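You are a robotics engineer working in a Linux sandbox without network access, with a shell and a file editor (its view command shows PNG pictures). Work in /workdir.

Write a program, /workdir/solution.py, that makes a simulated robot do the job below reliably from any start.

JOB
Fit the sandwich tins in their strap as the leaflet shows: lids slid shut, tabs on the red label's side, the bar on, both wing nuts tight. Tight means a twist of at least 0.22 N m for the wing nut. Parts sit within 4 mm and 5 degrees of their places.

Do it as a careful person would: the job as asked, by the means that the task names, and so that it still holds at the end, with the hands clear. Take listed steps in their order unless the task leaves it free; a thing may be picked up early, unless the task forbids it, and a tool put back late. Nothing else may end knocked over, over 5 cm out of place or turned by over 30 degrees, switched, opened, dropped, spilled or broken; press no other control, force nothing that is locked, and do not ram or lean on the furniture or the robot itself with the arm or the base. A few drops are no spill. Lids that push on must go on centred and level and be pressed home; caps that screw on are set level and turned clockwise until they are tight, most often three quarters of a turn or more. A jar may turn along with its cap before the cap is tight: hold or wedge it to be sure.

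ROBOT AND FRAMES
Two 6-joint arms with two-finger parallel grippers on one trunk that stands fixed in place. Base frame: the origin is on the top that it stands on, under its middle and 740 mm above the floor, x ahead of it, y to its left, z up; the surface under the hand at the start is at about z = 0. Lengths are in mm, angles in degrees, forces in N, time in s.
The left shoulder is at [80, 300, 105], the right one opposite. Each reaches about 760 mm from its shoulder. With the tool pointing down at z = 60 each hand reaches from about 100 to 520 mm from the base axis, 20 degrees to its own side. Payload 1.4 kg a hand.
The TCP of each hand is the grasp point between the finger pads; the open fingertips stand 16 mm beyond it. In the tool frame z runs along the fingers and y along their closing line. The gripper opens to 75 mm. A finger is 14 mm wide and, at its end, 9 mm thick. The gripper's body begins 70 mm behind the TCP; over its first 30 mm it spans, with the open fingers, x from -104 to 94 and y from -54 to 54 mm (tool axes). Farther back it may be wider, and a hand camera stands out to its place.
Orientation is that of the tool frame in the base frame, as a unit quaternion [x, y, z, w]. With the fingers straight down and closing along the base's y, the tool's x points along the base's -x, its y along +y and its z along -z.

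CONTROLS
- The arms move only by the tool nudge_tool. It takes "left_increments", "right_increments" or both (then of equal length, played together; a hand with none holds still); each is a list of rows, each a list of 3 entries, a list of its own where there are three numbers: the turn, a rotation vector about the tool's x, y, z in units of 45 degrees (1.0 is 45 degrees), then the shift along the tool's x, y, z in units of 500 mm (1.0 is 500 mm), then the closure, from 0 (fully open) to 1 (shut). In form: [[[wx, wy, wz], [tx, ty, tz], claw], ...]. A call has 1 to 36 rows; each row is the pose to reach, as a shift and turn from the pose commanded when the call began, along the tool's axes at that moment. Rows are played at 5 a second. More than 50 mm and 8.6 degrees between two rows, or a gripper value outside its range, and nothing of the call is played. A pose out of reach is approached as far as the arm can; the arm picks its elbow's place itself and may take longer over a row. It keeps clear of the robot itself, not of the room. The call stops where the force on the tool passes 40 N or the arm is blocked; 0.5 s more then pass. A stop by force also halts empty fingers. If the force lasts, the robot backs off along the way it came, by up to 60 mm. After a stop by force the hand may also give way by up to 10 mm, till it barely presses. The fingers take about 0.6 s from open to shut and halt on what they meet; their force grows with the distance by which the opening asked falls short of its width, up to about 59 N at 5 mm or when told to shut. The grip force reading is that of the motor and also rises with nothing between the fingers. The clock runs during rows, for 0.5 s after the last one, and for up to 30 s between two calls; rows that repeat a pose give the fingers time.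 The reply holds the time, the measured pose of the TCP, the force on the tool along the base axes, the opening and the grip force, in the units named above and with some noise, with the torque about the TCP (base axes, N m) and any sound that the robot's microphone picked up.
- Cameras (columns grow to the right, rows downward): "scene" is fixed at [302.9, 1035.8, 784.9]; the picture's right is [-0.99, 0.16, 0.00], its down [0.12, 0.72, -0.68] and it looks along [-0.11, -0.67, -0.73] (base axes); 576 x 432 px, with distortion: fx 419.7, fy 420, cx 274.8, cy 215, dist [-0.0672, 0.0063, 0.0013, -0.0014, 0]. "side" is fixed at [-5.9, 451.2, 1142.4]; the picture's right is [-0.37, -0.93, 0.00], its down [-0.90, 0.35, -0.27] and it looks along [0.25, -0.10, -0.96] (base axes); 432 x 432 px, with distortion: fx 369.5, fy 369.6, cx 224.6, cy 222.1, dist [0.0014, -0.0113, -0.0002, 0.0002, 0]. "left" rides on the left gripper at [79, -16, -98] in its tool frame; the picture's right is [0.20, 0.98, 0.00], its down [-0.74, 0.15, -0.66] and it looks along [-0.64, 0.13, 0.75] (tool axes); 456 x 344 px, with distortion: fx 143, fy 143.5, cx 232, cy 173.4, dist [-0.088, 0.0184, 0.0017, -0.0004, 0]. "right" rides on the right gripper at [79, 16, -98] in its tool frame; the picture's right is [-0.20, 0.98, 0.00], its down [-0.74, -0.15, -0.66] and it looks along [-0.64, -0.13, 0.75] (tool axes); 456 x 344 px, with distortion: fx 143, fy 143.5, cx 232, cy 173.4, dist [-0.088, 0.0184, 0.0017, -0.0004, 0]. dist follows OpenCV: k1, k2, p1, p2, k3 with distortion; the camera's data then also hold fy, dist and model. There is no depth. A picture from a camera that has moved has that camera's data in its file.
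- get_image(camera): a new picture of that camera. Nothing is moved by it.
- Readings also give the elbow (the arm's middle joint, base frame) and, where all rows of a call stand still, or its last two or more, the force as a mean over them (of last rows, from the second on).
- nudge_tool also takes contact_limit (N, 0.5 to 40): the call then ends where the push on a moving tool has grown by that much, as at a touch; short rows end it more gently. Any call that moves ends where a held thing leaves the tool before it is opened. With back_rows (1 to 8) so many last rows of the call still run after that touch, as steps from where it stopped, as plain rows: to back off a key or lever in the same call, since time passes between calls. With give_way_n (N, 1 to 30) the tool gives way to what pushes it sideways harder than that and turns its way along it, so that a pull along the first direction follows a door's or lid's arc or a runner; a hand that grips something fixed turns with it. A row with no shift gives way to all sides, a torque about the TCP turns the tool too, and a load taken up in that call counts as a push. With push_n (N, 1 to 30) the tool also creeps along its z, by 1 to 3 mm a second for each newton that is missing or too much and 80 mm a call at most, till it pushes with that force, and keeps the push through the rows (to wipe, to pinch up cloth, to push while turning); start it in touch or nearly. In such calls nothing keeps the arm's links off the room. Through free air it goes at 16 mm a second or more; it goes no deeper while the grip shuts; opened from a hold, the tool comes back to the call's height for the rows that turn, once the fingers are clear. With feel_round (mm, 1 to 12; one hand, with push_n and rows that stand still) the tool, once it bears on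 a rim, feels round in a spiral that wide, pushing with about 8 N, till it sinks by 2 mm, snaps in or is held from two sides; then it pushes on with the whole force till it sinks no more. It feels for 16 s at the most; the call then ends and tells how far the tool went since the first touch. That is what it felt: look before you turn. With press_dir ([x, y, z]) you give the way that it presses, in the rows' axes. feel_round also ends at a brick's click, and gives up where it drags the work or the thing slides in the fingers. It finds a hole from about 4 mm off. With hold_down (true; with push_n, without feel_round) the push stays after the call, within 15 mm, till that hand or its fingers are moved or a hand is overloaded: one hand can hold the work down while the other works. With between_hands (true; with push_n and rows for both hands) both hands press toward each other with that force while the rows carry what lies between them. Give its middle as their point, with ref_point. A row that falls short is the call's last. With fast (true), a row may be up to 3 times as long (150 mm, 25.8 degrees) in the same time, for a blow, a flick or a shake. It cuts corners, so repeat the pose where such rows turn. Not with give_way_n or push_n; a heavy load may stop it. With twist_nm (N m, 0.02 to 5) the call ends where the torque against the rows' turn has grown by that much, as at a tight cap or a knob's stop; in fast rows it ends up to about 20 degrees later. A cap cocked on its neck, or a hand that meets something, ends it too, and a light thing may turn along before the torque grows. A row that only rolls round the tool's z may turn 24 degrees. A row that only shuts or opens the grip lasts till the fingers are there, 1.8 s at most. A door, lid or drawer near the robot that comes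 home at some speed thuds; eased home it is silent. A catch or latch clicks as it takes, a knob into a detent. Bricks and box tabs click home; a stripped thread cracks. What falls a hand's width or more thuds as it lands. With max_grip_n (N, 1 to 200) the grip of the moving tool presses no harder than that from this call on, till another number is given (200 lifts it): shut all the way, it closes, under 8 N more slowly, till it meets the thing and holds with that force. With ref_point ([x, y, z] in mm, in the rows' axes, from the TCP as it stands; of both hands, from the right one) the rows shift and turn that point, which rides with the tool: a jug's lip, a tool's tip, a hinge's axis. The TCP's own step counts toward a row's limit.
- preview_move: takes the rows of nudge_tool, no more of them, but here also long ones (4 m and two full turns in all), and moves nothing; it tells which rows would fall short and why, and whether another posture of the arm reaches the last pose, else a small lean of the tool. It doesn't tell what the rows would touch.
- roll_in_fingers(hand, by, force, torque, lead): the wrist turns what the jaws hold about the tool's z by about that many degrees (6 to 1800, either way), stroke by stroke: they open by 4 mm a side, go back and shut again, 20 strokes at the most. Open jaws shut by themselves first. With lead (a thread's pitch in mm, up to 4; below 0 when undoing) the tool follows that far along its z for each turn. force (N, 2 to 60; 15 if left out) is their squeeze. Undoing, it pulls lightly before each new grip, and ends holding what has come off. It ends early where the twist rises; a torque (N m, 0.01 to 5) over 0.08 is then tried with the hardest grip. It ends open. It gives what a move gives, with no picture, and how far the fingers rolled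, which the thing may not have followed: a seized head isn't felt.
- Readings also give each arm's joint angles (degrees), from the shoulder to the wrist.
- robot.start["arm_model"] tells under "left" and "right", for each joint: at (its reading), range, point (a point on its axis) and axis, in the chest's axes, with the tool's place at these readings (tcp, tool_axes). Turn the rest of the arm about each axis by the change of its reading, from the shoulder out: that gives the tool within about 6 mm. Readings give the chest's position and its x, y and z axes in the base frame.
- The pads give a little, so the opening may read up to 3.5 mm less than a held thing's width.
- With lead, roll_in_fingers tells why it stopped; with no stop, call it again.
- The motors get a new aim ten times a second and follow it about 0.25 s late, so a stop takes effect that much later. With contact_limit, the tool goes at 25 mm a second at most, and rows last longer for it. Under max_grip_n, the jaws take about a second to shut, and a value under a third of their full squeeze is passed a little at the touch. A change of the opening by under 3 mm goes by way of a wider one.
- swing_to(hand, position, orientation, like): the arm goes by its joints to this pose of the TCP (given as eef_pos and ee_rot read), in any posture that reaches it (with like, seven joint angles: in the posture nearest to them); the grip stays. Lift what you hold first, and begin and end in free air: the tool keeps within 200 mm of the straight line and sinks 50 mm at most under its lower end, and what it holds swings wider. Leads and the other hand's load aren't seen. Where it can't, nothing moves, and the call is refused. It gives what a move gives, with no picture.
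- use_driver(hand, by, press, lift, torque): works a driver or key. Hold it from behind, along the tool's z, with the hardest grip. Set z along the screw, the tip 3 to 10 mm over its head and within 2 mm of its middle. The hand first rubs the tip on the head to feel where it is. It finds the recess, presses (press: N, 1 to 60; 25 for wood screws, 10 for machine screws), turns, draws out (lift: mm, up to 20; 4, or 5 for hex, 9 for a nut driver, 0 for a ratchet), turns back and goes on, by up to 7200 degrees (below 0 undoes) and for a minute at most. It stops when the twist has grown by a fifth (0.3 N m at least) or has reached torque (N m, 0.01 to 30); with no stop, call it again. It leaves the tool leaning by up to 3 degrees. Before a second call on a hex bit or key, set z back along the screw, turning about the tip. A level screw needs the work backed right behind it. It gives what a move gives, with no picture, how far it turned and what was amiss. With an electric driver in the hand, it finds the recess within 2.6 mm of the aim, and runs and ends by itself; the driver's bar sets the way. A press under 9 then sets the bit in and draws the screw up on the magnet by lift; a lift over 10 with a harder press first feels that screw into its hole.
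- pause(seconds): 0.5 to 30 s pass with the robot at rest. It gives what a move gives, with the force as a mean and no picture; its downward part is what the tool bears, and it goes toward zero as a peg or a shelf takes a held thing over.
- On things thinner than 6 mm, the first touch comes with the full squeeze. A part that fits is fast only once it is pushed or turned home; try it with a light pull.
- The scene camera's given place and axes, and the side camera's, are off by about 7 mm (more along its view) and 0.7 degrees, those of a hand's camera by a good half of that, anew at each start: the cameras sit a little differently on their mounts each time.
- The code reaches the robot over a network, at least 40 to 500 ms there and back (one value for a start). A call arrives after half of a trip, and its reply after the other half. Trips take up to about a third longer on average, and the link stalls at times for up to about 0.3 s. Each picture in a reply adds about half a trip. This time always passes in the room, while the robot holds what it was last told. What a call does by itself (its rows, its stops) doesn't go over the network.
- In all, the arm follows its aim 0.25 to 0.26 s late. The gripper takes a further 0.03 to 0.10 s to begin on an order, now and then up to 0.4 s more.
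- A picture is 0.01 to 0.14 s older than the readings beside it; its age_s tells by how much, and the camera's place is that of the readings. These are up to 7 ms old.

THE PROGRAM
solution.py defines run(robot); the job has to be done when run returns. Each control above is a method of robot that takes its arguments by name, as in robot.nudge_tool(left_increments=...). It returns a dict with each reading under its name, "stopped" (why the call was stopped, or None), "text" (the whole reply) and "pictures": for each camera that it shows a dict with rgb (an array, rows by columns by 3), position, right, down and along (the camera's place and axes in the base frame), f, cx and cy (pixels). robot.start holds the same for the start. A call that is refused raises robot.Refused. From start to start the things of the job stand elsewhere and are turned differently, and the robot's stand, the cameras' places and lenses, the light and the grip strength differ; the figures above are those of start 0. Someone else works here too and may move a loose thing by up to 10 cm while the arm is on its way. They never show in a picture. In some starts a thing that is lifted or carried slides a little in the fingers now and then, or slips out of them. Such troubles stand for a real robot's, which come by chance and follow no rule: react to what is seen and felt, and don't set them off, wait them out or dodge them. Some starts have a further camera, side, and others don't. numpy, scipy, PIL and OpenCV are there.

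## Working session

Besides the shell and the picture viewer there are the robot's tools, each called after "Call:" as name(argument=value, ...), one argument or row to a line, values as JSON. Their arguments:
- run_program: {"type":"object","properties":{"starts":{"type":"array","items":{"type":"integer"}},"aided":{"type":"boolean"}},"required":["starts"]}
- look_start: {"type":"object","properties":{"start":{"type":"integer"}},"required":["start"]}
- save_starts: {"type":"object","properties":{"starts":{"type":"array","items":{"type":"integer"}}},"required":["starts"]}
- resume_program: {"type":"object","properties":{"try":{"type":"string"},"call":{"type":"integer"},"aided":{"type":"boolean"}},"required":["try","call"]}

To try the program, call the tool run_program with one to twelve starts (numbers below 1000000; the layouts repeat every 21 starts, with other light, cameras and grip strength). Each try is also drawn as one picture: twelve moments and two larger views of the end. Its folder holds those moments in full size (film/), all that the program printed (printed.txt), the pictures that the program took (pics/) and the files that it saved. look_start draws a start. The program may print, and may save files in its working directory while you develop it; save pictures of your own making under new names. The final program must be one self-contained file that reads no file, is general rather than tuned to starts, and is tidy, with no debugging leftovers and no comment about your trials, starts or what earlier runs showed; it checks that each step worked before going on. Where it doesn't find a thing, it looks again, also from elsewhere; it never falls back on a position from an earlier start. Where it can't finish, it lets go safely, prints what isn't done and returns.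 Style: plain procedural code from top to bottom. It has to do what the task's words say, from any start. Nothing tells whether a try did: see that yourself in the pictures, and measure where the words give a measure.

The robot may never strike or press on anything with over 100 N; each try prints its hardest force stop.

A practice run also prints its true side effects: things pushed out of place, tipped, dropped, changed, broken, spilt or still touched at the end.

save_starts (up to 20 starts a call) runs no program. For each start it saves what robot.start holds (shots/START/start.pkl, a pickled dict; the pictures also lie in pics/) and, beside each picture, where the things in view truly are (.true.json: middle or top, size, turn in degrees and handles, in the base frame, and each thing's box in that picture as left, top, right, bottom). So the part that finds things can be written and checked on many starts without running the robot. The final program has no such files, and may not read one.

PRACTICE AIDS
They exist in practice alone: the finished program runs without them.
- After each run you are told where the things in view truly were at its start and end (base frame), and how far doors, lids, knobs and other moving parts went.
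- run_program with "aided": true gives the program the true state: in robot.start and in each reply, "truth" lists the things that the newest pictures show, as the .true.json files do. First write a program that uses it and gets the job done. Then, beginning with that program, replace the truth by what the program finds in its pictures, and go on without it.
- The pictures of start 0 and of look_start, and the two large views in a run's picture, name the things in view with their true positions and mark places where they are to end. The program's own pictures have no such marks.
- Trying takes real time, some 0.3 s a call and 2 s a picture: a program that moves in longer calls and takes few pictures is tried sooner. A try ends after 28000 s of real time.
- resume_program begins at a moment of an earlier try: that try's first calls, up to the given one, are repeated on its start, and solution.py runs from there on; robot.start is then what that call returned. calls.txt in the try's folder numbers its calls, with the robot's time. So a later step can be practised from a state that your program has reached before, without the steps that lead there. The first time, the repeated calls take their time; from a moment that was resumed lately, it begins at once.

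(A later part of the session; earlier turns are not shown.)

```bash
cd /workdir; cat src/e_move.py
```

```text
# ---------------------------------------------------------------- moving

ROW_LENGTH, ROW_TURN = 35.0, 7.0
ELBOW_STEP = 3.8  # degrees a row; any faster, and the forearm falls behind its readings
FRICTION = np.array([.08, .14, .1, .22, .19, .27])  # degrees by which each joint trails its aim
TOUCH = 6.0  # N
STRIDE, OVER_TABLE, OVER_THINGS = 20.0, 22.0, 10.0  # of a load that is carried


class Trouble(Exception):
    """The job cannot go on."""


def rows_from(origin, poses, grip):
    rows, rotation = [], np.zeros(3)
    for pose in poses:
        step = step_between(origin, pose)
        angle = np.linalg.norm(step[3:])
        rotation = step[3:] * (1 - 360 / angle if angle > 90 and step[3:] @ rotation < 0 else 1)
        rows.append([list(rotation / 45), list(step[:3] / 500), grip])
    return rows


def send(start, poses, hand="left", **options):
    """Play the rows that lead from the start through these poses. Gives why they stopped, or None."""
    for first in range(0, len(poses), 36):
        rows = rows_from(poses[first - 1] if first else start, poses[first:first + 36], S["grip"] * (hand == "left"))
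        note_reply(S["robot"].nudge_tool(**{hand + "_increments": rows}, **options))
        if S["reply"]["stopped"]:
            break
    return S["reply"]["stopped"]


def paced(aims):
    """Poses for these joint angles, with others between them where the step would be too big for a row."""
    poses = []
    for a, b in zip([S["aim"]] + aims, aims):
        distance, angle = gap_between(links(a)[3], links(b)[3])
        count = int(max(distance / (ROW_LENGTH + 5), angle / (ROW_TURN + .6), abs(b[2] - a[2]) / ELBOW_STEP)) + 1
        poses += [links(joints)[3] for joints in np.linspace(a, b, count + 1)[1:]]
    return poses


def follow(poses, in_touch=False, **options):
    """Lead the tool truly through these poses, allowing for the joints' friction. Gives why it stopped, or None.
    What the tool falls short by is made up for in the next move, unless it is in touch."""
    aims, goal = [], S["joints"]
    for pose in [between for a, b in zip([here()] + poses, poses) for between in straight(a, b)]:
        before, goal = goal, joints_for(pose)
        S["way"] = np.clip(S["way"] + (goal - before) / .12, -1, 1)
        aims.append(goal + FRICTION * S["way"])
    stopped = send(links(S["aim"])[3], paced(aims), **options)
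    miss = S["joints"] - goal
    S["aim"] = aims[-1] + (miss if stopped else 0 if in_touch else miss - np.clip(miss / 2, -FRICTION, FRICTION))
    return stopped


def here():
    return place_of(S["hand"])


def straight(start, end, length=ROW_LENGTH):
    """Poses along a straight line, without the first."""
    step = step_between(start, end)
    distance, angle = gap_between(start, end)
    count = int(max(distance / length, angle / ROW_TURN) - 1e-6) + 1
    return [start @ twist(step * k / count) for k in range(1, count + 1)]


def swing(start, end, length=ROW_LENGTH):
    """Poses that the tool passes when all joints turn evenly, without the first."""
    first, last = joints_for(start), joints_for(end)
    count = int(np.abs(last - first).max() / ROW_TURN) + 1
    while True:
        poses = [tool_at(joints) for joints in np.linspace(first, last, count + 1)]
        steps = np.max([gap_between(a, b) for a, b in zip(poses, poses[1:])], axis=0)
        excess = (steps / (length, ROW_TURN)).max()
        if excess <= 1:
            return poses[1:]
        count = int(count * excess) + 1


def move(goal, **options):
    return follow(straight(here(), goal, 12), **options)


def ease(goal, force=TOUCH):
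    """Move slowly in a straight line. Tells whether the tool got there without a touch."""
    return not follow(straight(here(), goal, 4), contact_limit=force)


def press(goal, force):
    """Move slowly toward a pose that may lie beyond what the tool can get to."""
    follow(straight(here(), goal, 4), in_touch=True, contact_limit=force)


def set_opening(width, **options):
    S["grip"] = float(np.clip(1 - width / FULL_OPENING, 0, 1))
    send(np.eye(4), [np.eye(4)] * 4, **options)


def above(pose, height):
    """A pose higher up: straight above where the arm reaches it, else lifted at the shoulder."""
    joints = joints_for(pose)
    reach = np.linalg.norm(pose[:2, 3] - FOOT[:2, 3])
    for share in np.linspace(0, 1, 6):
        lifted = tool_at(joints - (0, np.degrees(share * height / reach), 0, 0, 0, 0))
        lifted = shift(z=(1 - share) * height) @ lifted
        if joint_room(lifted) >= min(joint_room(pose), 4) - .5:
            break
    return lifted


def overlook(azimuth, reach=230, roll=0):
    """A pose well above everything on the table."""
    return FOOT @ turn(Z, azimuth) @ shift(reach, 0, 172) @ pointing(0, 5) @ turn(Z, roll)


def drawn_in(pose):
    """A high pose near the shoulder, with the arm turned and the wrist rolled as at this pose."""
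    joints = joints_for(pose)
    return tool_at(np.r_[joints[0], joints_for(overlook(0, 260))[1:5], joints[5]])


def meets_robot(tool):
    """Whether the robot, which keeps clear of itself, would stop short of a pose close to it."""
    if min(np.linalg.norm(tool[:2, 3] - FOOT[:2, 3]), np.linalg.norm(tool[:2, 3])) > 225:
        return False
    poses = [links(joints_for(pose))[3] for pose in (drawn_in(tool), above(tool, 35), tool)]
    text = S["robot"].preview_move(left_increments=rows_from(links(S["aim"])[3], poses, S["grip"]))["text"]
    say('preview', text[:100])
    return "would meet" in text


def travel(goal):
    """Go to a pose in free air by the lowest route that keeps well clear of everything."""
    start, boxes = here(), obstacles()
    load = next((carry(t["pose"], body_points(t["kind"])) for t in known() if is_held(t)), None)
    ends = [(pose[:3, 3], .7 * clearance(pose, S["width"], boxes, load)) for pose in (start, goal)]
    routes = [[start, goal]] + [[start, above(start, h), above(goal, h), goal] for h in (25, 55, 90)]
    for h in (30, 70):
        routes.append([start, above(start, h), drawn_in(start), drawn_in(goal), above(goal, h), goal])
    best = -np.inf
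    for route in routes:
        spare = min(clearance(pose, S["width"], boxes, load)
                    - min(25, *(gap + .2 * np.linalg.norm(pose[:3, 3] - end) for end, gap in ends))
                    for a, b in zip(route, route[1:]) for pose in swing(a, b, 14))
        if spare > best:
            best, chosen = spare, route
        if best >= 0:
            break
    if best < 0: say('ROUTE', best, [g for _, g in ends])
    legs = [swing(a, b) for a, b in zip(chosen, chosen[1:])]
    if follow([pose for leg in legs for pose in leg + leg[-1:]]):
        move(above(here(), 40))


def cell_of(points):
    x0, x1, y0, y1 = WORK_AREA
    return np.int32((np.clip(points[:, :2], (x0, y0), (x1 - 1, y1 - 1)) - (x0, y0)) / CELL)


def skyline(boxes):
    """How high the hand and its load have to stay over each cell of the work area."""
    heights = np.full(cells(WORK_AREA)[0].shape, OVER_TABLE, np.float32)
    for pose, limits in boxes:
        corners, layer = carry(pose, box(*limits)), np.zeros_like(heights)
        cv2.fillConvexPoly(layer, cv2.convexHull(cell_of(corners))[..., ::-1].copy(), corners[:, 2].max() + OVER_THINGS)
        heights = np.maximum(heights, layer)
    return cv2.dilate(heights, cv2.getStructuringElement(cv2.MORPH_ELLIPSE, (9, 9)))


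def low_path(start, goal, boxes, load):
    """Poses a stride apart that keep a load low and, where they can, over bare table. None if there is no way."""
    tall = [(pose, limits) for pose, limits in boxes if limits[5] > 100]
    heights = skyline([(pose, limits) for pose, limits in boxes if limits[5] <= 100])
    span = goal[:2, 3] - start[:2, 3]
    count = int(np.linalg.norm(span) / STRIDE) + 1
    strides = np.array([span / count, span[::-1] * (-1, 1) * STRIDE / np.linalg.norm(span)])
    turns = [tool_at(joints)[:3, :3] for joints in np.linspace(joints_for(start), joints_for(goal), 41)]
    points = np.vstack([load, finger_points(S["width"]), HAND_BALLS[:, :3] + np.outer(HAND_BALLS[:, 3], (0, 0, 1))])
    least_room = min(3, joint_room(start), joint_room(goal)) - 1
    least_gap = min(14, *(clearance(pose, S["width"], tall, load) for pose in (start, goal))) - 4
    queue, paths = [(0.0, 0, 0, ())], {(): []}
    while queue:
        cost, i, j, previous = heappop(queue)
        if (i, j) in paths or not (-6 < i < count + 6 and abs(j) < 10):
            continue
        share = np.hypot(i, j) / (np.hypot(i, j) + np.hypot(count - i, j))
        pose = frame(np.r_[start[:2, 3] + (i, j) @ strides, 0], turns[round(40 * share)])
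        placed = carry(pose, points)
        under = heights[tuple(cell_of(placed).T)]
        pose[2, 3] = (under - placed[:, 2]).max()
        fall = pose[2, 3] + placed[:len(load), 2].min()
        paths[i, j] = paths[previous] + [pose]
        if joint_room(pose) > least_room and clearance(pose, S["width"], tall, load) > least_gap:
            if (i, j) == (count, 0):
                return paths[i, j]
            risk = (fall / OVER_TABLE) ** 2 + 4 * np.mean(under[:len(load)] > OVER_TABLE)
            for di, dj in product((-1, 0, 1), repeat=2):
                heappush(queue, (cost + np.hypot(di, dj) * risk, i + di, j + dj, (i, j)))
    return None


def carry_low(thing, goal):
    """Take the held thing to a pose of the tool by a way on which a fall would do little harm."""
    start, boxes, load = here(), obstacles(), carry(thing["pose"], body_points(thing["kind"]))
    path = np.linalg.norm((goal - start)[:2, 3]) > 2 * STRIDE and low_path(start, goal, boxes, load)
    if not path:
        say('NO LOW PATH', np.linalg.norm((goal - start)[:2, 3]))
        return travel(goal)
    route = [above(start, max(path[0][2, 3], path[1][2, 3], start[2, 3]) - start[2, 3])]
    for three in zip(path, path[1:], path[2:]):
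        places = np.array(three)[:, :3, 3]
        route.append(frame(np.r_[places[:, :2].mean(0), places[:, 2].max()], three[1][:3, :3]))
    route += [above(goal, max(path[-1][2, 3], path[-2][2, 3], goal[2, 3]) - goal[2, 3]), goal]
    gaps = [clearance(pose, S["width"], boxes, load) for a, b in zip(route, route[1:]) for pose in straight(a, b, 14)]
    say('carry', thing['kind'], len(path), round(min(gaps)), [round(carry(p, load)[:, 2].min()) for p in route[::2]])
    if min(gaps) < min(5, gaps[0], gaps[-1]) - 2:
        travel(goal)
    elif follow(route):
        move(above(here(), 40))


def park_right_arm():
    start = read_pose(S["reply"], "right")
    send(start, straight(start, shift(60, -300, 190) @ turn(Z, -15) @ shift(230) @ pointing(0, 10)), hand="right")
```

```bash
cd /workdir; cat src/f_handle.py
```

```text
# ---------------------------------------------------------------- looking

SURVEY = ([overlook(azimuth) for azimuth in (-55, -20, 15, 50, 85)]
          + [overlook(azimuth, 270, 90) for azimuth in (90, 55, 20, -10, -40)])
SECOND_SURVEY = ([overlook(azimuth, 290, -90) for azimuth in (-70, -35, 0, 35, 70)]
                 + [overlook(azimuth, 280) for azimuth in (65, 30, 0, -35, -70)])


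def calibrate_camera():
    """The fingers show how the camera sits on the hand. Along its view it can be far off."""
    pictures, results = [], []
    for width in (30, FULL_OPENING):
        set_opening(width)
        pictures.append(take_picture())
    for along in (0, -8, 8, -16, 16):
        S["camera"]["pose"] = given_mount(pictures[-1]) @ shift(z=along)
        for _ in range(2):
            put(S["camera"], S["hand"], S["camera"]["pose"], (3, 3, 7, .4, .4, .4))
            share = sum(fit_shapes(picture, [S["hand"]])[0] or 0 for picture in pictures)
        results.append((share, remember()))
    recall(max(results, key=lambda result: result[0])[1])


def pictures_from(poses):
    travel(poses[0])
    pictures = [take_picture()]
    for pose in poses[1:]:
        follow(swing(here(), pose))
        pictures.append(take_picture())
    return pictures


def missing(kind=None):
    return [t for t in S["things"] if t["pose"] is None and kind in (None, t["kind"])]


def search_table():
    """Look over the whole table, from a second set of places if need be, for all that is missing."""
    pictures = []
    for poses in (SURVEY, SECOND_SURVEY):
        pictures += pictures_from(poses)
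        if missing("strap"):
            find_strap(pictures)
        for kind in list(COUNTS)[1:]:
            if missing(kind) and not missing("strap"):
                find(missing(kind), pictures)
        if not missing():
            break
    else:
        raise Trouble("could not find: " + ", ".join(t["kind"] for t in missing()))
    for picture in pictures:
        match(picture)
    x, y = cells(WORK_AREA)
    S["table"] = np.any([colour_layer(pictures, "wood", 0, WORK_AREA) > .5]
                        + [covered(t["kind"], place_of(t), x, y, 45) for t in known(*SHAPES)], axis=0)


def find_nearby(thing, picture):
    """Find a loose thing upright at or near its last place. Tells whether it shows clearly; if not, that place is kept."""
    memory, was, long = remember(), place_of(thing), thing["kind"] in ("strap", "bar")
    clear = GOOD_FIT[thing["kind"]] + (0 if long else .1)
    if is_upright(thing) and fit_on_table(thing, picture, was) and share_found(thing) > clear - .1 * (thing["kind"] == "nut"):
        return True
    recall(memory)
    find([thing], [picture], around(was, 360 if long else 170))
    say('REFIND', thing['kind'], None if thing['pose'] is None else (step_between(was, thing['pose']), round(thing['fit'], 2)))
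    if thing["pose"] is None or share_found(thing) < clear:
        recall(memory)
        return False
    return True


def look():
    """Take a picture and bring all poses up to date with it, also those of things that were moved."""
    picture = take_picture()
    match(picture)
    for thing in known("strap", "tin", "lid", "bar"):
        if thing["parent"] is None and is_astray(thing):
            find_nearby(thing, picture)
    return picture


def locate(thing):
    """Make sure where a loose thing is: from here, else from above it, else from all over the table."""
    picture = look()
    if fits(thing) and not (thing["kind"] == "nut" and is_upright(thing)) or find_nearby(thing, picture):
        return
    azimuth, reach = -solve_joints(place_of(thing) @ pointing(0))[0], np.clip(from_shoulder(thing) - 130, 230, 290)
    pictures = pictures_from([overlook(azimuth + aside, reach) for aside in (-22, 22, 0)])
    if not (find_nearby(thing, pictures[-1]) if thing is S["strap"] else find_fallen(thing, pictures)):
        thing["pose"] = None
        search_table()


# ---------------------------------------------------------------- picking and putting down

HOVER = dict(tin=42, lid=35, bar=30, nut=35)  # how far above its grip the hand stops to look
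SQUEEZE = dict(tin=40, lid=55, bar=55, nut=50)  # N
# How far a thing can be off, in the tool's axes, once the fingers have shut on it and after a slip.
IN_HAND = dict(tin=(1, .3, 1, .4, 1, .5), lid=(1, .3, 1, .4, 1, .5), bar=(.7, .3, .7, .4, .3, .3),
               nut=(.8, .3, .6, 1, 1.5, 3))
SLIPPED = dict(tin=(4, .4, 4, .5, 5, .5), lid=(4, .4, 3, .5, 5, .5), bar=(3, .3, 2, .4, 3, .3),
               nut=(2, .3, 2, 1, 4, 3))
SLIPS = [shift(x, 0, z) @ turn(Y, angle) for x, z, angle in product((0, -8, 8), (0, 6), (0, -15, 15, -30, 30))]


def from_shoulder(thing):
    return np.linalg.norm(place_of(thing)[:2, 3] - FOOT[:2, 3])


def backed(pose, hold, distance):
    """The tool's pose at a distance from its grip on a thing at this pose, on the side that is the thing's top."""
    return above(pose @ hold["pose"], distance) if pose[2, 2] > .99 else pose @ shift(z=distance) @ hold["pose"]


def ranked_grips(thing, pose, boxes, stations=None, count=1):
    """The best few grips, with their costs, for taking a thing from this pose. Given stations, a function
    from the tool's pose on the thing to its later poses, only final grips that also serve there."""
    boxes_with_it = boxes + [(pose, limits) for limits in BOXES[thing["kind"]]]
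    ranked = []
    for hold in sorted(GRIPS[thing["kind"]], key=lambda hold: hold["cost"]):
        if len(ranked) >= count and hold["cost"] >= ranked[count - 1][0]:
            break
        if hold["final"] or not stations:
            cost = hold["cost"] + 15 * sum(hold is failed for failed in thing["failed"])
            cost += awkwardness([pose @ hold["pose"]], hold["opening"], boxes_with_it)
            if pose[2, 2] <= .99 and cost < np.inf:
                cost += awkwardness([backed(pose, hold, HOVER[thing["kind"]])], hold["opening"], boxes_with_it)
            if stations and cost < np.inf:
                cost += awkwardness(stations(hold["held"]), hold["width"] + 6, boxes)
            if cost < np.inf and not meets_robot(pose @ hold["pose"]):
                ranked = sorted(ranked + [(cost, hold)], key=lambda entry: entry[0])
    return ranked[:count]


def free_spots(thing, boxes):
    """Poses within easy reach at which a thing can lie on the table, well clear of all else."""
    x, y = cells(WORK_AREA)
    points = body_points(thing["kind"])
    for reach, azimuth, yaw in product((250, 300, 350, 400, 440), range(-80, 91, 10), (0, -45, 45, 90)):
        spot = FOOT @ turn(Z, azimuth) @ shift(reach) @ turn(Z, yaw)
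        if (distances(carry(spot, points), boxes).min() > 22
                and S["table"][covered(thing["kind"], spot, x, y, 30)].mean() > .97):
            yield spot


def plan_pick(thing, stations):
    """The grip to take a thing with and, if it cannot be fitted with that, a spot to set it down first."""
    pose, boxes = place_of(thing), obstacles(without=thing)
    plans = [(cost, hold, None) for cost, hold in ranked_grips(thing, pose, boxes, stations)]
    if thing["kind"] != "bar" and not (plans and plans[0][0] < 45):
        grips = ranked_grips(thing, pose, boxes, count=4)
        for spot, (cost, hold) in product(free_spots(thing, boxes), grips):
            cost += 25 + np.linalg.norm(spot[:2, 3] - pose[:2, 3]) / 40
            cost += awkwardness([spot @ hold["held"]], hold["opening"] + 4, boxes)
            if cost < min([plan[0] for plan in plans], default=np.inf):
                plans += [(cost + later, hold, spot) for later, _ in ranked_grips(thing, spot, boxes, stations)]
    if not plans:
        raise Trouble("no way to take hold of a " + thing["kind"])
    say('plan', thing['kind'], round(from_shoulder(thing)), [(round(c), h['width'], round(h['cost']), s is not None) for c, h, s in [min(plans, key=lambda plan: plan[0])]])
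    return min(plans, key=lambda plan: plan[0])[1:]


def close_on(thing, hold):
    """Shut the fingers. Tells whether they stopped at the width of the grip; the thing then goes with the hand."""
    set_opening(0, max_grip_n=SQUEEZE[thing["kind"]])
    S["hold"] = hold
    if abs(S["width"] - hold["width"] + 1) > min(3.5, .7 * hold["width"]):
        say('BAD WIDTH', thing['kind'], S['width'], hold['width'])
        if is_empty():
            thing["fit"] = 0.0
        set_opening(hold["opening"])
        return False
    off, spread = step_between(place_of(thing) @ hold["pose"], here()), np.array(IN_HAND[thing["kind"]])
    put(thing, S["hand"], inverse(hold["held"] @ twist(off * (1, 0, 1, 0, 1, 0))), spread, .3 * spread)
    return True


def is_empty():
    return S["width"] < .4 * S["hold"]["width"]


def see_held(thing):
    """Look. Tells whether the thing is still in the hand. A slip is believed if it fits clearly better."""
    picture, small = look(), thing["kind"] == "nut"
    if is_empty():
        say('LOST', thing['kind'], S['width'])
        return False
    steady, share, was = remember(), share_found(thing), thing["pose"]
    guesses = [was] if small or fits(thing) else [slip @ was for slip in SLIPS]
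    slipped = best_fit(thing, picture, S["hand"], guesses, SLIPPED[thing["kind"]], thing["drift"])
    if share_found(thing) > share + .035 or not fits(thing): say('SLIP?', thing['kind'], share, share_found(thing), step_between(inverse(was), inverse(thing['pose'])))
    if not slipped or share_found(thing) < share + (.1 if small else .05):
        recall(steady)
    return not is_astray(thing)


def let_go(thing, parent=None, height=0.0):
    """Open the fingers. The thing is then taken to lie flat at this height on its new parent."""
    pose = inverse(place_of(parent)) @ place_of(thing)
    set_opening(S["hold"]["opening"] - 3)
    spread = 2 * ON_TABLE + (0 if parent is None else np.array([0, 0, .5, .5, .5, 0]))
    put(thing, parent, shift(*pose[:2, 3], height) @ turn(Z, heading(pose)), spread, CREEP)


def off_by(thing, pose):
    """By how much a thing is off a pose: three shifts and three turns, in the axes of that pose."""
    return step_between(pose, place_of(thing))


def tool_for(thing, pose):
    """The pose of the tool that gives the held thing this pose."""
    return pose @ inverse(thing["pose"])


def set_down(thing, spot):
    """Lay the held thing on the table at a spot, draw back and see where it is."""
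    if not is_empty():
        carry_low(thing, above(tool_for(thing, spot), OVER_TABLE))
        if see_held(thing):
            move(above(tool_for(thing, spot), 12))
    if not is_empty():
        press(shift(z=-3) @ tool_for(thing, spot), 7)
    let_go(thing, None, spot[2, 3])
    move(above(here(), HOVER[thing["kind"]]))
    locate(thing)


def put_aside(thing):
    """Set the held thing down at the nearest free spot; the bar goes back on its rest."""
    boxes, pose = obstacles(), place_of(thing)
    spots = S["rests"][-1:] if thing["kind"] == "bar" else free_spots(thing, boxes)
    set_down(thing, min(spots, key=lambda spot: awkwardness([tool_for(thing, spot)], S["hold"]["opening"], boxes)
                        + gap_between(spot, pose)[0] / 40))


def grasp(thing, hold):
    """Shut the fingers on a thing. Tells whether they hold it; if not, it has been located anew."""
    kind, planned = thing["kind"], place_of(thing)
    set_opening(hold["opening"])
    travel(backed(planned, hold, HOVER[kind]))
    locate(thing)
    if kind != "lid" and gap_between(planned, place_of(thing))[1] > 160:
        put(thing, None, thing["pose"] @ turn(Z, 180), ON_TABLE, CREEP)
    distance, angle = gap_between(planned, place_of(thing))
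    if distance > 10 or angle > 10 or gap_between(here(), planned @ hold["pose"])[0] > HOVER[kind] + 20:
        say('replan', kind, distance, angle)
        return False
    move(backed(place_of(thing), hold, HOVER[kind] - 8))
    planned = place_of(thing)
    for height in (HOVER[kind] - 18, 6, 0, 0, 0, 0):
        ease(backed(place_of(thing), hold, height))
        look()
        gone = is_astray(thing) or gap_between(planned, place_of(thing))[0] > 10
        miss = (here() - place_of(thing) @ hold["pose"])[:3, 3] * (1, 1, 1.5)
        if gone or np.linalg.norm(miss) < 2.2:
            break
    say('grip', kind, step_between(place_of(thing) @ hold["pose"], here()), thing['fit'], S['reply']['left_wrist_force'])
    if np.linalg.norm(miss) < 4 and not gone and close_on(thing, hold):
        return True
    thing["failed"].append(hold)
    move(backed(planned, hold, HOVER[kind]))
    locate(thing)
    return False


def pick(thing, hold):
    """Take a loose thing and lift it. Tells whether it is in the hand; if not, it has been located anew."""
    if not grasp(thing, hold):
        return False
    x, y = place_of(thing)[:2, 3]
    spot = shift(x, y, REST_TOP * (thing["kind"] == "bar")) @ turn(Z, heading(place_of(thing)))
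    say(before := thing["pose"], quiet=True)
    move(above(here(), OVER_TABLE + 3))
    if see_held(thing):
        say('held', S['width'], step_between(inverse(before), inverse(thing['pose'])), thing['fit'])
        return True
    thing["failed"].append(hold)
    set_down(thing, spot)
    return False


def fetch(thing, stations):
    """Get a thing into the hand with a grip that serves at the stations."""
    for _ in range(8):
        hold, spot = plan_pick(thing, stations)
        if pick(thing, hold):
            if spot is None:
                return
            set_down(thing, spot)
    raise Trouble("could not pick up a " + thing["kind"])


def bring(thing, stations):
    """Carry a thing to just above the first of the stations. Tells whether it arrived, held fit for all of them."""
    if not is_held(thing):
        fetch(thing, stations)
    for _ in range(3):
        carry_low(thing, above(stations(inverse(thing["pose"]))[0], 4))
        if not see_held(thing):
            break
        if not fits(S["strap"]):
            locate(S["strap"])
        poses = stations(inverse(thing["pose"]))
        if awkwardness(poses, S["width"], obstacles()) == np.inf:
            say('UNFIT HOLD', thing['kind'], min(map(joint_room, poses)))
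            break
        if gap_between(here(), above(poses[0], 4))[0] < 15:
            move(poses[0])
            return True
    put_aside(thing)
    return False


def home_in(thing, goal, tolerance):
    """Look and correct until the held thing has the pose that the function gives. Tells whether it is still held."""
    for _ in range(4):
        if not see_held(thing):
            return False
        distance, angle = gap_between(place_of(thing), goal())
        if max(distance, angle) < tolerance:
            break
        ease(tool_for(thing, goal()))
    return True


def lower(thing, goal):
    """Press the held thing down to the pose that the function gives. Tells whether it got down there."""
    press(shift(z=-2) @ tool_for(thing, goal()), 7)
    doubt(S["strap"], .5 * ON_TABLE)
    held = see_held(thing)
    say('lower', thing['kind'], off_by(thing, goal()), thing['fit'], S['reply']['left_wrist_force'])
    return held and off_by(thing, goal())[Z] < 2.5


def rub(thing, goal, radius):
    """Move the held thing in a spiral about a goal, pressing lightly on what it rests on, so that it can drop in."""
    centre = shift(z=off_by(thing, goal)[Z] - 2) @ tool_for(thing, goal)
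    angles = np.arange(30, 750, 30)
    spiral = [shift(*turn(Z, angle)[:2, 0] * radius * min(angle / 360, 1)) @ centre for angle in angles]
    follow(spiral + [centre], in_touch=True, contact_limit=14)
```

```bash
cd /workdir; cat src/g_steps.py src/h_run.py; cat dev/build.py dev/y4.py dev/y8.py dev/ed.py; ls dev
```

```text
# ---------------------------------------------------------------- the steps of the leaflet

LID_TRAVEL = 93.0  # from where only the lid's front edge lies on the tin
PITCH = 1.0
NUT_SEAT, THREAD_START = POST_TOP + BAR_THICKNESS, STUD_TOP - 9.5
TIGHT = .3  # N m, with a margin over what the job asks


def on(parent, x=0.0, y=0.0, z=0.0):
    return place_of(parent) @ shift(x, y, z)


def sits_at(thing, pose, limits):
    return not is_astray(thing) and (np.abs(off_by(thing, pose)) < limits).all()


def leave(thing, parent, height):
    """Let go of a thing on its parent, draw back and look at it."""
    let_go(thing, parent, height)
    doubt(S["strap"], ON_TABLE)
    move(above(here(), HOVER[thing["kind"]]))
    look()
    say('left', thing['kind'], step_between(np.eye(4), thing['pose']), thing['fit'])


def take_as_loose(thing):
    """A thing did not stay where it was fitted: find out where it is."""
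    put(thing, None, place_of(thing) @ shift(z=-place_of(thing)[2, 3]), 7 * ON_TABLE, CREEP)
    locate(thing)


def seat_tin(tin, pocket):
    def seat(height=0.0):
        return on(S["strap"], 0, pocket, TIN_SEAT + height)

    if not bring(tin, lambda held: [seat(height) @ held for height in (30, 0)]):
        return False
    if not (home_in(tin, lambda: seat(25), 1) and lower(tin, seat) and sits_at(tin, seat(), (4, 4, 3, 4, 4, 4))):
        move(above(here(), 30))
        return False
    leave(tin, S["strap"], TIN_SEAT)
    return sits_at(tin, seat(), (3.5, 3.5, 2, 3, 3, 4))


def lid_track(tin, back, height=0.0):
    return on(tin, -back, 0, LID_SEAT + height)


def slide(lid, tin, back, height, force, slack):
    """Slide the held lid along its track. Tells whether it is then in line, and within the slack of that place."""
    press(tool_for(lid, lid_track(tin, back, height)), force)
    doubt(tin, ON_TABLE)
    doubt(S["strap"], 1.5 * ON_TABLE)
    held = see_held(lid)
    say('lid', off_by(lid, lid_track(tin, 0)), lid['fit'], tin['fit'], S['reply']['left_wrist_force'])
    return held and sits_at(lid, lid_track(tin, max(back, 0)), (slack, 2.5, 4, 3, 7, 4))


def start_lid(lid, tin):
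    """Press the lid's front edge on the tin's rim and slide its rails under the lips. Tells whether they went in."""
    places = (LID_TRAVEL, 12), (LID_TRAVEL, 0), (0, 0)
    if not bring(lid, lambda held: [lid_track(tin, *place) @ held for place in places]):
        return False
    if not home_in(lid, lambda: lid_track(tin, LID_TRAVEL, 5), .9):
        return False
    return slide(lid, tin, LID_TRAVEL, -2.2, 10, 5) and slide(lid, tin, 68, -2.2, 8, 13)


def slide_lid(lid, tin):
    started = grasp(lid, S["hold"]) if lid["parent"] is tin else start_lid(lid, tin) and slide(lid, tin, 45, -1, 8, 25)
    if started and slide(lid, tin, 8, -1, 8, 25):
        for force, gap in ((6, .8), (8, 1.5), (10, 2.5)):
            if slide(lid, tin, -7, -1, force, 20) and off_by(lid, lid_track(tin, 0))[X] > -gap:
                leave(lid, tin, LID_SEAT)
                return sits_at(lid, lid_track(tin, 0), (3.5, 3, 2, 3, 3, 4))
    if is_held(lid):
        press(tool_for(lid, lid_track(tin, LID_TRAVEL + 3, off_by(lid, lid_track(tin, 0))[Z])), 15)
        move(above(here(), 15))
    return False


def gauge_bar(bar):
    """Look at the ends of the bar, which the hand camera cannot see once the bar is held."""
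    set_opening(FULL_OPENING)
    for end in STUDS:
        if abs(off_by(bar, place_of(S["strap"]))[3 + Z]) > 90:
            put(bar, bar["parent"], bar["pose"] @ turn(Z, 180), 2 * ON_TABLE, CREEP)
        views = [on(bar, -45, end, 95) @ pointing(0, tilt) for tilt in (10, 20, 30, 40, 50)]
        views = [view for view in views if awkwardness([view], FULL_OPENING, obstacles()) < 5]
        if views:
            travel(views[0])
            locate(bar)
            say('gauge', off_by(bar, place_of(S["strap"])), bar['fit'])
    if bar["parent"] is None:
        S["rests"].append(place_of(bar))


def lay_bar(bar, strap):
    def level(height):
        return on(strap, 0, 0, height)

    if not is_held(bar):
        gauge_bar(bar)
    if not bring(bar, lambda held: [level(height) @ held for height in (STUD_TOP + 10, POST_TOP)]):
        return False
    if not home_in(bar, lambda: level(STUD_TOP + 4), .6):
        return False
    for radius in (0, 4, 7):
        if radius:
            rub(bar, level(POST_TOP), radius)
        if lower(bar, lambda: level(POST_TOP)):
            break
    if not sits_at(bar, level(POST_TOP), (4, 7, 2.5, 1.5, 4, 1.5)):
        move(tool_for(bar, level(STUD_TOP + 20)))
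        return False
    bar["pose"] = inverse(here()) @ level(POST_TOP)
    leave(bar, strap, POST_TOP)
    return sits_at(bar, level(POST_TOP), (3.5, 4, 2, 1, 3, 1.5))


def over_stud(stud, height, roll, held):
    """The tool's pose when it holds a nut at this height on a stud, rolled so far from the arm's plane."""
    x, y = on(S["strap"], y=stud)[:2, 3]
    azimuth = np.degrees(np.arctan2(y - FOOT[1, 3], x - FOOT[0, 3]))
    return shift(x, y, height) @ turn(Z, azimuth + roll - heading(held @ turn(Z, 90)) + 90) @ held


def roll_at(stud, tool):
    return (heading(tool @ turn(Z, 90)) - heading(over_stud(stud, 0, 0, tool) @ turn(Z, 90)) + 180) % 360 - 180


def leave_on_stud(nut, stud):
    """Open the fingers clear of the wings. The nut stays on its stud."""
    pose = inverse(place_of(S["strap"])) @ place_of(nut)
    set_opening(50)
    height = np.clip(pose[2, 3], NUT_SEAT, THREAD_START)
    put(nut, S["strap"], shift(0, stud, height) @ turn(Z, heading(pose)), (.5, .5, 1, 1, 1, 6), (.1, .1, .3, .1, .1, 1))
    doubt(S["strap"], .5 * ON_TABLE)


def start_nut(nut, stud):
    """Put a nut on its stud and lower it to the thread."""
    def centred(height):
        return over_stud(stud, height, 0, inverse(nut["pose"])) @ nut["pose"]

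    if not bring(nut, lambda held: [over_stud(stud, height, 0, held) for height in (STUD_TOP + 10, THREAD_START)]):
        return False
    if (home_in(nut, lambda: centred(STUD_TOP + 3), .7) and lower(nut, lambda: centred(THREAD_START))
            and sits_at(nut, centred(THREAD_START), (3.5, 3.5, 3, 8, 8, 180))):
        leave_on_stud(nut, stud)
        return True
    move(tool_for(nut, centred(STUD_TOP + 10)))
    return False


def plan_strokes(nut, stud):
    """How far the wrist can roll to either side at a stud, and the grips to use. Quarter turns take two grips."""
    boxes = obstacles(without=nut)
    for limit, tilt in [(90, 0), (90, 10), (45, 10), (45, 20), (45, 30), (45, 40)]:
        held = across_wings(tilt)["held"]
        poses = [over_stud(stud, height, roll, held)
                 for height in (NUT_SEAT, THREAD_START) for roll in np.linspace(-limit - 8, limit + 8, 7)]
        if awkwardness(poses, 50, boxes) < 10:
            say('strokes', limit, tilt)
            return limit, both_ways([across_wings(tilt)] + [across_hub(tilt)] * (limit < 90))
    raise Trouble("no room to turn a nut")


def arc(stud, held, height, start, end, step):
    """Tool poses about a stud from one roll to another, sinking with the thread when they turn clockwise."""
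    rolls = np.linspace(start, end, int(abs(end - start) / step) + 2)[1:]
    return [over_stud(stud, height - PITCH * max(start - roll, 0) / 360, roll, held) for roll in rolls]


def regrip_nut(nut, stud, limit, grips):
    """Wind the open hand back and shut it on the nut. Tells whether it holds the nut."""
    rolls = [roll_at(stud, place_of(nut) @ hold["pose"]) for hold in grips]
    roll, hold = max((entry for entry in zip(rolls, grips) if entry[0] < limit + 8), key=lambda entry: entry[0])
    follow(arc(stud, hold["held"], place_of(nut)[2, 3] + 1, roll_at(stud, here()), roll, 6))
    picture = look()
    if not fits(nut):
        best_fit(nut, picture, S["strap"], [nut["pose"] @ turn(Z, angle) for angle in range(-60, 100, 20)],
                 (.5, .5, 2, 1, 1, 10), nut["drift"])
    roll = roll_at(stud, place_of(nut) @ hold["pose"])
    say('regrip', hold['width'], roll, step_between(np.eye(4), nut['pose']), nut['fit'])
    if abs(roll) > limit + 15:
        return False
    move(over_stud(stud, place_of(nut)[2, 3], roll, hold["held"]))
    return close_on(nut, hold)


def tighten_nut(nut, stud):
    """Turn a nut stroke by stroke until it resists, then in small steps until the twist reads tight."""
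    limit, grips = plan_strokes(nut, stud)
    running = []
    for _ in range(int(12 * 180 / limit)):
        if not any(regrip_nut(nut, stud, limit, grips) for _ in range(3)):
            break
        held, height = S["hold"]["held"], place_of(nut)[2, 3] - .8
        resists = follow(arc(stud, held, height, roll_at(stud, here()), -limit, 6), twist_nm=.2)
        say('stroke', bool(resists), roll_at(stud, here()), S['reply']['left_wrist_torque'][Z], S['reply']['left_wrist_force'], S['width'])
        if not resists:
            running.append(S["reply"]["left_wrist_torque"][Z])
        while resists and roll_at(stud, here()) > -limit - 6:
            follow([over_stud(stud, height, roll_at(stud, here()) - 1.2, held)] * 3)
            twist_read = S["reply"]["left_wrist_torque"][Z] - np.median(running or [.1])
            say('  twist', roll_at(stud, here()), twist_read, S['width'])
            if twist_read > TIGHT:
                leave_on_stud(nut, stud)
                move(above(here(), HOVER["nut"]))
                look()
                say('tight', step_between(np.eye(4), nut['pose']), nut['fit'])
                return place_of(nut)[2, 3] < NUT_SEAT + 3
        leave_on_stud(nut, stud)
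    move(above(here(), HOVER["nut"]))
    return False


def fit_nut(nut, stud):
    if nut["parent"] is not S["strap"] and not start_nut(nut, stud):
        return False
    return tighten_nut(nut, stud)


# ---------------------------------------------------------------- the job

def complete(step, kind, place):
    """Fit the nearest loose thing of a kind that can be gripped. After two failed attempts it is taken anew."""
    thing = min((t for t in known(kind) if not t["done"]),
                key=lambda t: (not ranked_grips(t, place_of(t), obstacles(without=t)), from_shoulder(t)))
    for attempt in range(6):
        if step(thing, place):
            thing["done"] = True
            return
        say('AGAIN', kind)
        if is_held(thing) and (attempt % 2 or is_empty()):
            put_aside(thing)
        elif root(thing) is S["strap"] and is_astray(thing):
            take_as_loose(thing)
    raise Trouble("could not fit a " + kind)


def withdraw():
    """Set down what is still in the hand and move it clear."""
    for thing in filter(is_held, known()):
        with suppress(Trouble, S["robot"].Refused):
            put_aside(thing)
    with suppress(S["robot"].Refused):
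        move(above(here(), 30))
        travel(overlook(10))


def run(robot):
    begin(robot)
    try:
        park_right_arm()
        travel(SURVEY[0])
        calibrate_camera()
        search_table()
        S["rests"] = [place_of(bar) for bar in known("bar")]
        for pocket in POCKETS:
            complete(seat_tin, "tin", pocket)
        for tin in sorted(known("tin"), key=lambda tin: tin["pose"][1, 3]):
            complete(slide_lid, "lid", tin)
        complete(lay_bar, "bar", S["strap"])
        for stud in STUDS:
            complete(fit_nut, "nut", stud)
    except (Trouble, robot.Refused) as trouble:
        left = [t["kind"] for t in S["things"] if not t["done"] and t["kind"] in GRIPS]
        print(f"Stopped: {trouble}. Not fitted: {', '.join(left)}.")
    withdraw()
import sys,glob,pickle,base64
src=''.join(open(f).read() for f in sorted(glob.glob('/workdir/src/[a-z]_*.py')))
src+=open('/workdir/dev/wrap.py').read()+open('/workdir/dev/'+sys.argv[1]).read()
if len(sys.argv)>2:
    C=pickle.load(open('/workdir/runs/%s/log.pkl'%sys.argv[2],'rb')); k=int(sys.argv[3])
    src=src.replace('RESUME=None','RESUME=%r'%base64.b64encode(C[k+1][3]).decode()); print(C[k][0],C[k][4],'|',C[k+1][0],C[k+1][4])
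compile(src,'solution.py','exec'); open('/workdir/solution.py','w').write(src)
job=run
def run(robot):
    try: job(robot)
    finally: dump()
# practice: drop each kind of thing on purpose somewhere along its carry, to exercise the recovery
import random
DROPS=dict(tin=3,lid=3,bar=1,nut=2)
_carry=carry_low; _follow=follow; ARM=[None]
def carry_low(thing,goal):
    if DROPS[thing['kind']]>0 and not thing.get('dropped'): ARM[0]=thing
    try: _carry(thing,goal)
    finally: ARM[0]=None
def follow(poses,**k):
    thing=ARM[0]
    if thing is None or len(poses)<6: return _follow(poses,**k)
    ARM[0]=None; thing['dropped']=True; DROPS[thing['kind']]-=1
    n=RNG.randrange(len(poses)//3,len(poses)); _follow(poses[:n],**k)
    say('DROP',thing['kind'],n,len(poses),place_of(thing)[:3,3])
    S['grip']=float(np.clip(1-(S['width']+9)/75,0,1)); _follow(poses[n:n+1]*4); set_opening(0)
    return 'left'
RNG=random.Random()
_tight=tighten_nut
def tighten_nut(nut,stud):
    move(above(here(),35)); return True
job=run
def run(robot):
    try: job(robot)
    finally: dump()
def sub(f,old,new):
    p='/workdir/src/'+f; s=open(p).read(); assert s.count(old)==1,(f,s.count(old),old); open(p,'w').write(s.replace(old,new))
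def between(f,a,b,new):
    p='/workdir/src/'+f; s=open(p).read(); i=s.index(a); j=s.index(b,i) if b else len(s); open(p,'w').write(s[:i]+new+s[j:])
bar.txt
build.py
cal.py
calls.py
cover.py
crop.py
ed.py
kin.py
lay.py
lib.py
lid.txt
m1.py
m10.py
m11.py
m2.py
m3.py
m4.py
m5.py
m6.py
m7.py
m8.py
m9.py
meas.py
models0.py
mont.py
nut.txt
o1.txt
o2.txt
poses.pkl
raw.py
resp.pkl
sd.pkl
show.py
strap.txt
t1.py
t10.py
t11.py
t12.py
t13.py
t14.py
t15.py
t16.py
t17.py
t18.py
t19.py
t2.py
t20.py
t21.py
t22.py
t23.py
t24.py
t25.py
t26.py
t3.py
t4.py
t5.py
t6.py
t7.py
t8.py
t9.py
tin.txt
vis0.py
wrap.py
x1.py
x2.py
x3.py
x4.py
x5.py
xlib.py
y1.py
y2.py
y3.py
y4.py
y5.py
y6.py
y7.py
y8.py
```

```bash
cd /workdir; cat dev/wrap.py dev/show.py dev/raw.py dev/calls.py dev/t9.py dev/t11.py dev/lib.py; ls runs | tail -30
```

```text
# ---- development only
import pickle, time, base64, zlib, traceback, sys
CALLS=[]; LOG=open('log.txt','w')
np.set_printoptions(precision=1,suppress=True,linewidth=200)
def slim(r):
    r=dict(r); r['pictures']={c:{k:v for k,v in p.items() if k!='rgb'} for c,p in r.get('pictures',{}).items()}; r.pop('arm_model',None); return r
class Logged:
    def __init__(s,robot): s.r=robot; s.start=robot.start; s.Refused=robot.Refused; CALLS.append(('start',{},slim(robot.start),None,''))
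    def __getattr__(s,name):
        def call(**kw):
            state=snapshot(); where='>'.join(f.name for f in traceback.extract_stack()[:-1] if f.name in globals() and f.name not in('run','send','follow','take_picture'))
            r=getattr(s.r,name)(**kw)
            if name=='preview_move': return r
            CALLS.append((name,kw,slim(r),state,where))
            if name!='get_image':
                notes=[l for l in r['text'].split('\n') if l and not l.startswith(('clock','left_','right_','chest','left joints','right joints','truth','stops so far'))]
                if notes or r['stopped']: say('  !','>'.join(where.split('>')[-2:]),*[n[:14] if 'as much as was asked' in n else n[:200] for n in notes])
            return r
        return call
def snapshot():
    return zlib.compress(pickle.dumps({k:v for k,v in S.items() if k not in('robot','reply')}),1)
def dump(): CALLS.append(('end',{},{},snapshot(),'')); pickle.dump(CALLS,open('log.pkl','wb')); LOG.close()
def say(*a,quiet=False): quiet or print('#%d'%(len(CALLS)-1),*[round(x,2) if isinstance(x,float) else x for x in a],file=LOG,flush=True)
RESUME=None
def begin(robot):
    if RESUME:
        S.update(pickle.loads(zlib.decompress(base64.b64decode(RESUME)))); S['robot']=Logged(robot); S['reply']=robot.start
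    else: set_up(Logged(robot))
from lib import *
import zlib
def restore(C,k):
    S.clear(); S.update(pickle.loads(zlib.decompress(C[k][3])))
def shot(C,run,k,sc=1,over=True,crop=None):
    while C[k][0]!="get_image": k-=1
    restore(C,k); p=picture_at(C,run,k); restore(C,k+1)
    fit=' '.join('%s%d'%(t['kind'][0],t['fit']*100) for t in known() if t['fit'] and (is_held(t) or t['fit']<.6))
    return draw(p,None if over else [],sc,'%d %s %s'%(k,C[k][4].split('>')[-2:][0],fit),crop)
if __name__=='__main__':
    run=sys.argv[1]; C=load(run); sc=int(sys.argv[2][0]); over='n' not in sys.argv[2]
    ks=[]
    for a in sys.argv[3:]:
        if '-' in a: lo,hi=map(int,a.split('-')); ks+=[k for k in range(lo,min(hi+1,len(C))) if C[k][0]=='get_image']
        else: ks.append(int(a))
    mont([shot(C,run,k,sc,over) for k in ks],min(len(ks),{1:3,2:2}.get(sc,1)))
import sys,cv2,numpy as np,glob
run=sys.argv[1]; sc=int(sys.argv[2]); ims=[]
idx=[int(l.split()[0]) for l in open('/workdir/runs/%s/calls.txt'%run) if 'get_image' in l]; fs=sorted(glob.glob('/workdir/runs/%s/pics/*_left.png'%run),key=lambda f:int(f.split('/')[-1].split('_')[0]))[-len(idx):]
for k in sys.argv[3:]:
    im=cv2.imread(fs[max(i for i,j in enumerate(idx) if j<=int(k))])
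    im=np.ascontiguousarray(cv2.resize(im,None,fx=sc,fy=sc,interpolation=cv2.INTER_CUBIC)[::-1,::-1]); cv2.putText(im,k,(4,16),0,.5,(255,0,255),1); ims.append(im)
c=min(len(ims),{1:3,2:2}.get(sc,1))
while len(ims)%c: ims.append(ims[0]*0)
cv2.imwrite('/workdir/view/a.png',np.vstack([np.hstack(ims[r:r+c]) for r in range(0,len(ims),c)]))
from show import *
run=sys.argv[1]; C=load(run); lo,hi=int(sys.argv[2]),int(sys.argv[3])
for k in range(lo,min(hi+1,len(C)-1)):
    n,kw,r,st,wh=C[k]; wh='>'.join(wh.split('>')[-3:])
    if n=='get_image':
        restore(C,k+1); print(k,'PIC',wh,' '.join('%s%d'%(t['kind'][0],t['fit']*100) for t in known() if t['fit'] is not None))
    else:
        print(k,wh,len(kw.get('left_increments',[])),{a:b for a,b in kw.items() if 'incre' not in a} or '',r['left_eef_pos'],'F',r['left_wrist_force'],'Tz',r['left_wrist_torque'][2],'w',r['left_grip_width'],(r['stopped'] or '')[:60])
from t6 import *
def say(*a,**k): pass
def meets_robot(t): return False
import lib; lib.meets_robot=meets_robot
PERT=float(os.environ.get('PERT',0))
def nearest_loose(kind): return min((t for t in known(kind) if not t['done']),key=lambda t:(not ranked_grips(t,place_of(t),obstacles(without=t)),from_shoulder(t)))
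def stage(s):
    class R: start=dict(left_eef_pos=[397,297,132],left_ee_rot=[0,1,0,0],left_grip_width=75,pictures=dict(left=dict(position=[0,0,0],right=[1,0,0],down=[0,1,0],along=[0,0,1])))
    set_up(R); S['rests']=[]; T=truths(s)
    for t in S['things']:
        if t['kind'] not in [k for k,_ in T]: continue
        i=[k for k,_ in T].index(t['kind']); p=T.pop(i)[1]
        if t['kind']=='bar': p=p@shift(z=14); S['rests']=[p]
        put(t,None,FOOT@turn(Z,PERT)@inverse(FOOT)@p,np.zeros(6))
    x,y=cells(WORK_AREA); l=carry(inverse(place_of(S['strap'])),np.dstack([x,y,0*x])); S['table']=within(l[...,0],l[...,1],(-330,400,-560,560))
rad=from_shoulder
def desc(t,hold,spot):
    return ' %s%d:%d%s'%(t['kind'][0],rad(t),hold['cost'],'' if spot is None else '>%d'%np.hypot(*(spot[:2,3]-[60,300])))
if __name__=='__main__':
  for s in map(int,sys.argv[1:]):
    stage(s); line='%2d'%s; t0=time.time(); st=S['strap']
    for pocket in POCKETS:
        t=nearest_loose('tin')
        try: line+=desc(t,*plan_pick(t,lambda h:[on(st,0,pocket,2+z)@h for z in(0,28)]))
        except Trouble: line+=' XXX'
        put(t,st,shift(0,pocket,2),np.zeros(6)); t['done']=True
    for tin in sorted(known('tin'),key=lambda t:t['pose'][1,3]):
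        t=nearest_loose('lid')
        try: line+=desc(t,*plan_pick(t,lambda h:[on(tin,-b,0,LID_SEAT+z)@h for b,z in((93,15),(93,0),(0,0))]))
        except Trouble: line+=' XXX'
        put(t,tin,shift(z=LID_SEAT),np.zeros(6)); t['done']=True
    print(line,'%.1f'%(time.time()-t0),flush=True)
from t9 import *
for s in map(int,sys.argv[1:]):
    stage(s); line='%2d'%s; t0=time.time(); st=S['strap']
    for t,p in zip(known('tin'),POCKETS): put(t,st,shift(0,p,2),np.zeros(6))
    for t,p in zip(known('lid'),known('tin')): put(t,p,shift(z=LID_SEAT),np.zeros(6))
    bar=known('bar')[0]
    if abs(off_by(bar, place_of(st))[5])>90: bar['pose']=bar['pose']@turn(Z,180)
    try: line+=desc(bar,*plan_pick(bar,lambda h:[on(st,0,0,z)@h for z in(87,52)]))
    except Trouble: line+=' XXX'
    put(bar,st,shift(z=POST_TOP),np.zeros(6))
    for stud,t in zip(STUDS,sorted(known('nut'),key=rad)):
        try:
            line+=desc(t,*plan_pick(t,lambda h:[over_stud(stud,z,0,h) for z in(87,67)]))
            l,g=plan_strokes(t,stud); line+=' [%d %d]'%(l,g[0]['cost'])
        except Trouble as e: line+=' XXX '+str(e)
        put(t,st,shift(0,stud,60),np.zeros(6))
    print(line,'%.1f'%(time.time()-t0),flush=True)
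T=over_stud(180,70,33,across_hub(20)['held']); print(roll_at(180,T),joints_for(T)); T=over_stud(180,70,0,across_wings(20)['held']); print(roll_at(180,T),joints_for(T))
import sys,pickle,time,glob,os,json
for f in sorted(glob.glob('/workdir/src/[a-z]_*.py')): exec(compile(open(f).read(),f,'exec'))
np.set_printoptions(precision=2,suppress=True,linewidth=200)
def load(run):
    C=pickle.load(open('/workdir/runs/%s/log.pkl'%run,'rb'))
    return C
def rgb(C,run,i,cam='left'):
    fs=sorted(glob.glob('/workdir/runs/%s/pics/*_%s.png'%(run,cam)),key=lambda f:int(os.path.basename(f).split('_')[0]))
    idx=[k for k,c in enumerate(C) if c[0]=='get_image' and c[1]['camera']==cam]
    return cv2.imread(fs[len(fs)-len(idx)+idx.index(i)])[...,::-1].copy()
class Fake:
    def __init__(s,C,run): s.C=C; s.run=run; s.start=C[0][2]; s.i=0
    def get_image(s,camera):
        r=s.C[s.i][2]; return dict(r,pictures={camera:dict(r['pictures'][camera],rgb=rgb(s.C,s.run,s.i,camera))})
def picture_at(C,run,i):
    S['robot']=Fake(C,run); S['robot'].i=i
    S['width']=[c[2]['left_grip_width'] for c in C[:i] if 'left_grip_width' in c[2]][-1]
    S['reply']=[c[2] for c in C[:i] if 'left_eef_pos' in c[2]][-1]; S.setdefault('mounts',[])
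    return take_picture()
def mont(ims,cols,out='a'):
    h=max(i.shape[0] for i in ims); w=max(i.shape[1] for i in ims)
    ims=[cv2.copyMakeBorder(i,0,h-i.shape[0],0,w-i.shape[1],0) for i in ims]
    while len(ims)%cols: ims.append(np.zeros_like(ims[0]))
    cv2.imwrite('/workdir/view/'+out+'.png',np.vstack([np.hstack(ims[r:r+cols]) for r in range(0,len(ims),cols)]))
def draw(pic,things=None,sc=2,name=None,crop=None):
    im=cv2.resize(np.ascontiguousarray(pic['rgb'][...,::-1]),None,fx=sc,fy=sc,interpolation=cv2.INTER_CUBIC)
    things=known(*SHAPES) if things is None else things
    if things:
        S['joints']=pic['joints']; E=expected_edges(pic,things)
        if len(E['owner']):
            pl,cr=search_edges(pic,E,3); ok=(cr*np.exp(-.5*(pl/.7)**2)).sum(1)>.1
            for u,o in zip(E['pixels'],ok): cv2.circle(im,tuple(int(x*16) for x in (u+.5)*sc-.5),5*sc,(0,255,0) if o else (0,0,255),-1,cv2.LINE_AA,4)
    if crop: im=im[crop[1]*sc:crop[3]*sc,crop[0]*sc:crop[2]*sc]
    im=np.ascontiguousarray(im[::-1,::-1])
    if name is not None: cv2.putText(im,str(name),(4,16),0,.5,(255,0,255),1)
    return im
def say(*a,**k): pass
014_start11
014_start13
014_start15
014_start3
014_start5
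014_start8
015_start21
015_start22
015_start26
015_start29
015_start32
015_start34
016_start3
017_start21
017_start22
017_start26
017_start44
017_start46
017_start48
017_start49
017_start51
018_start21
018_start26
018_start49
018_start51
019_start26
019_start51
020_start51
021_start26
021_start51
```

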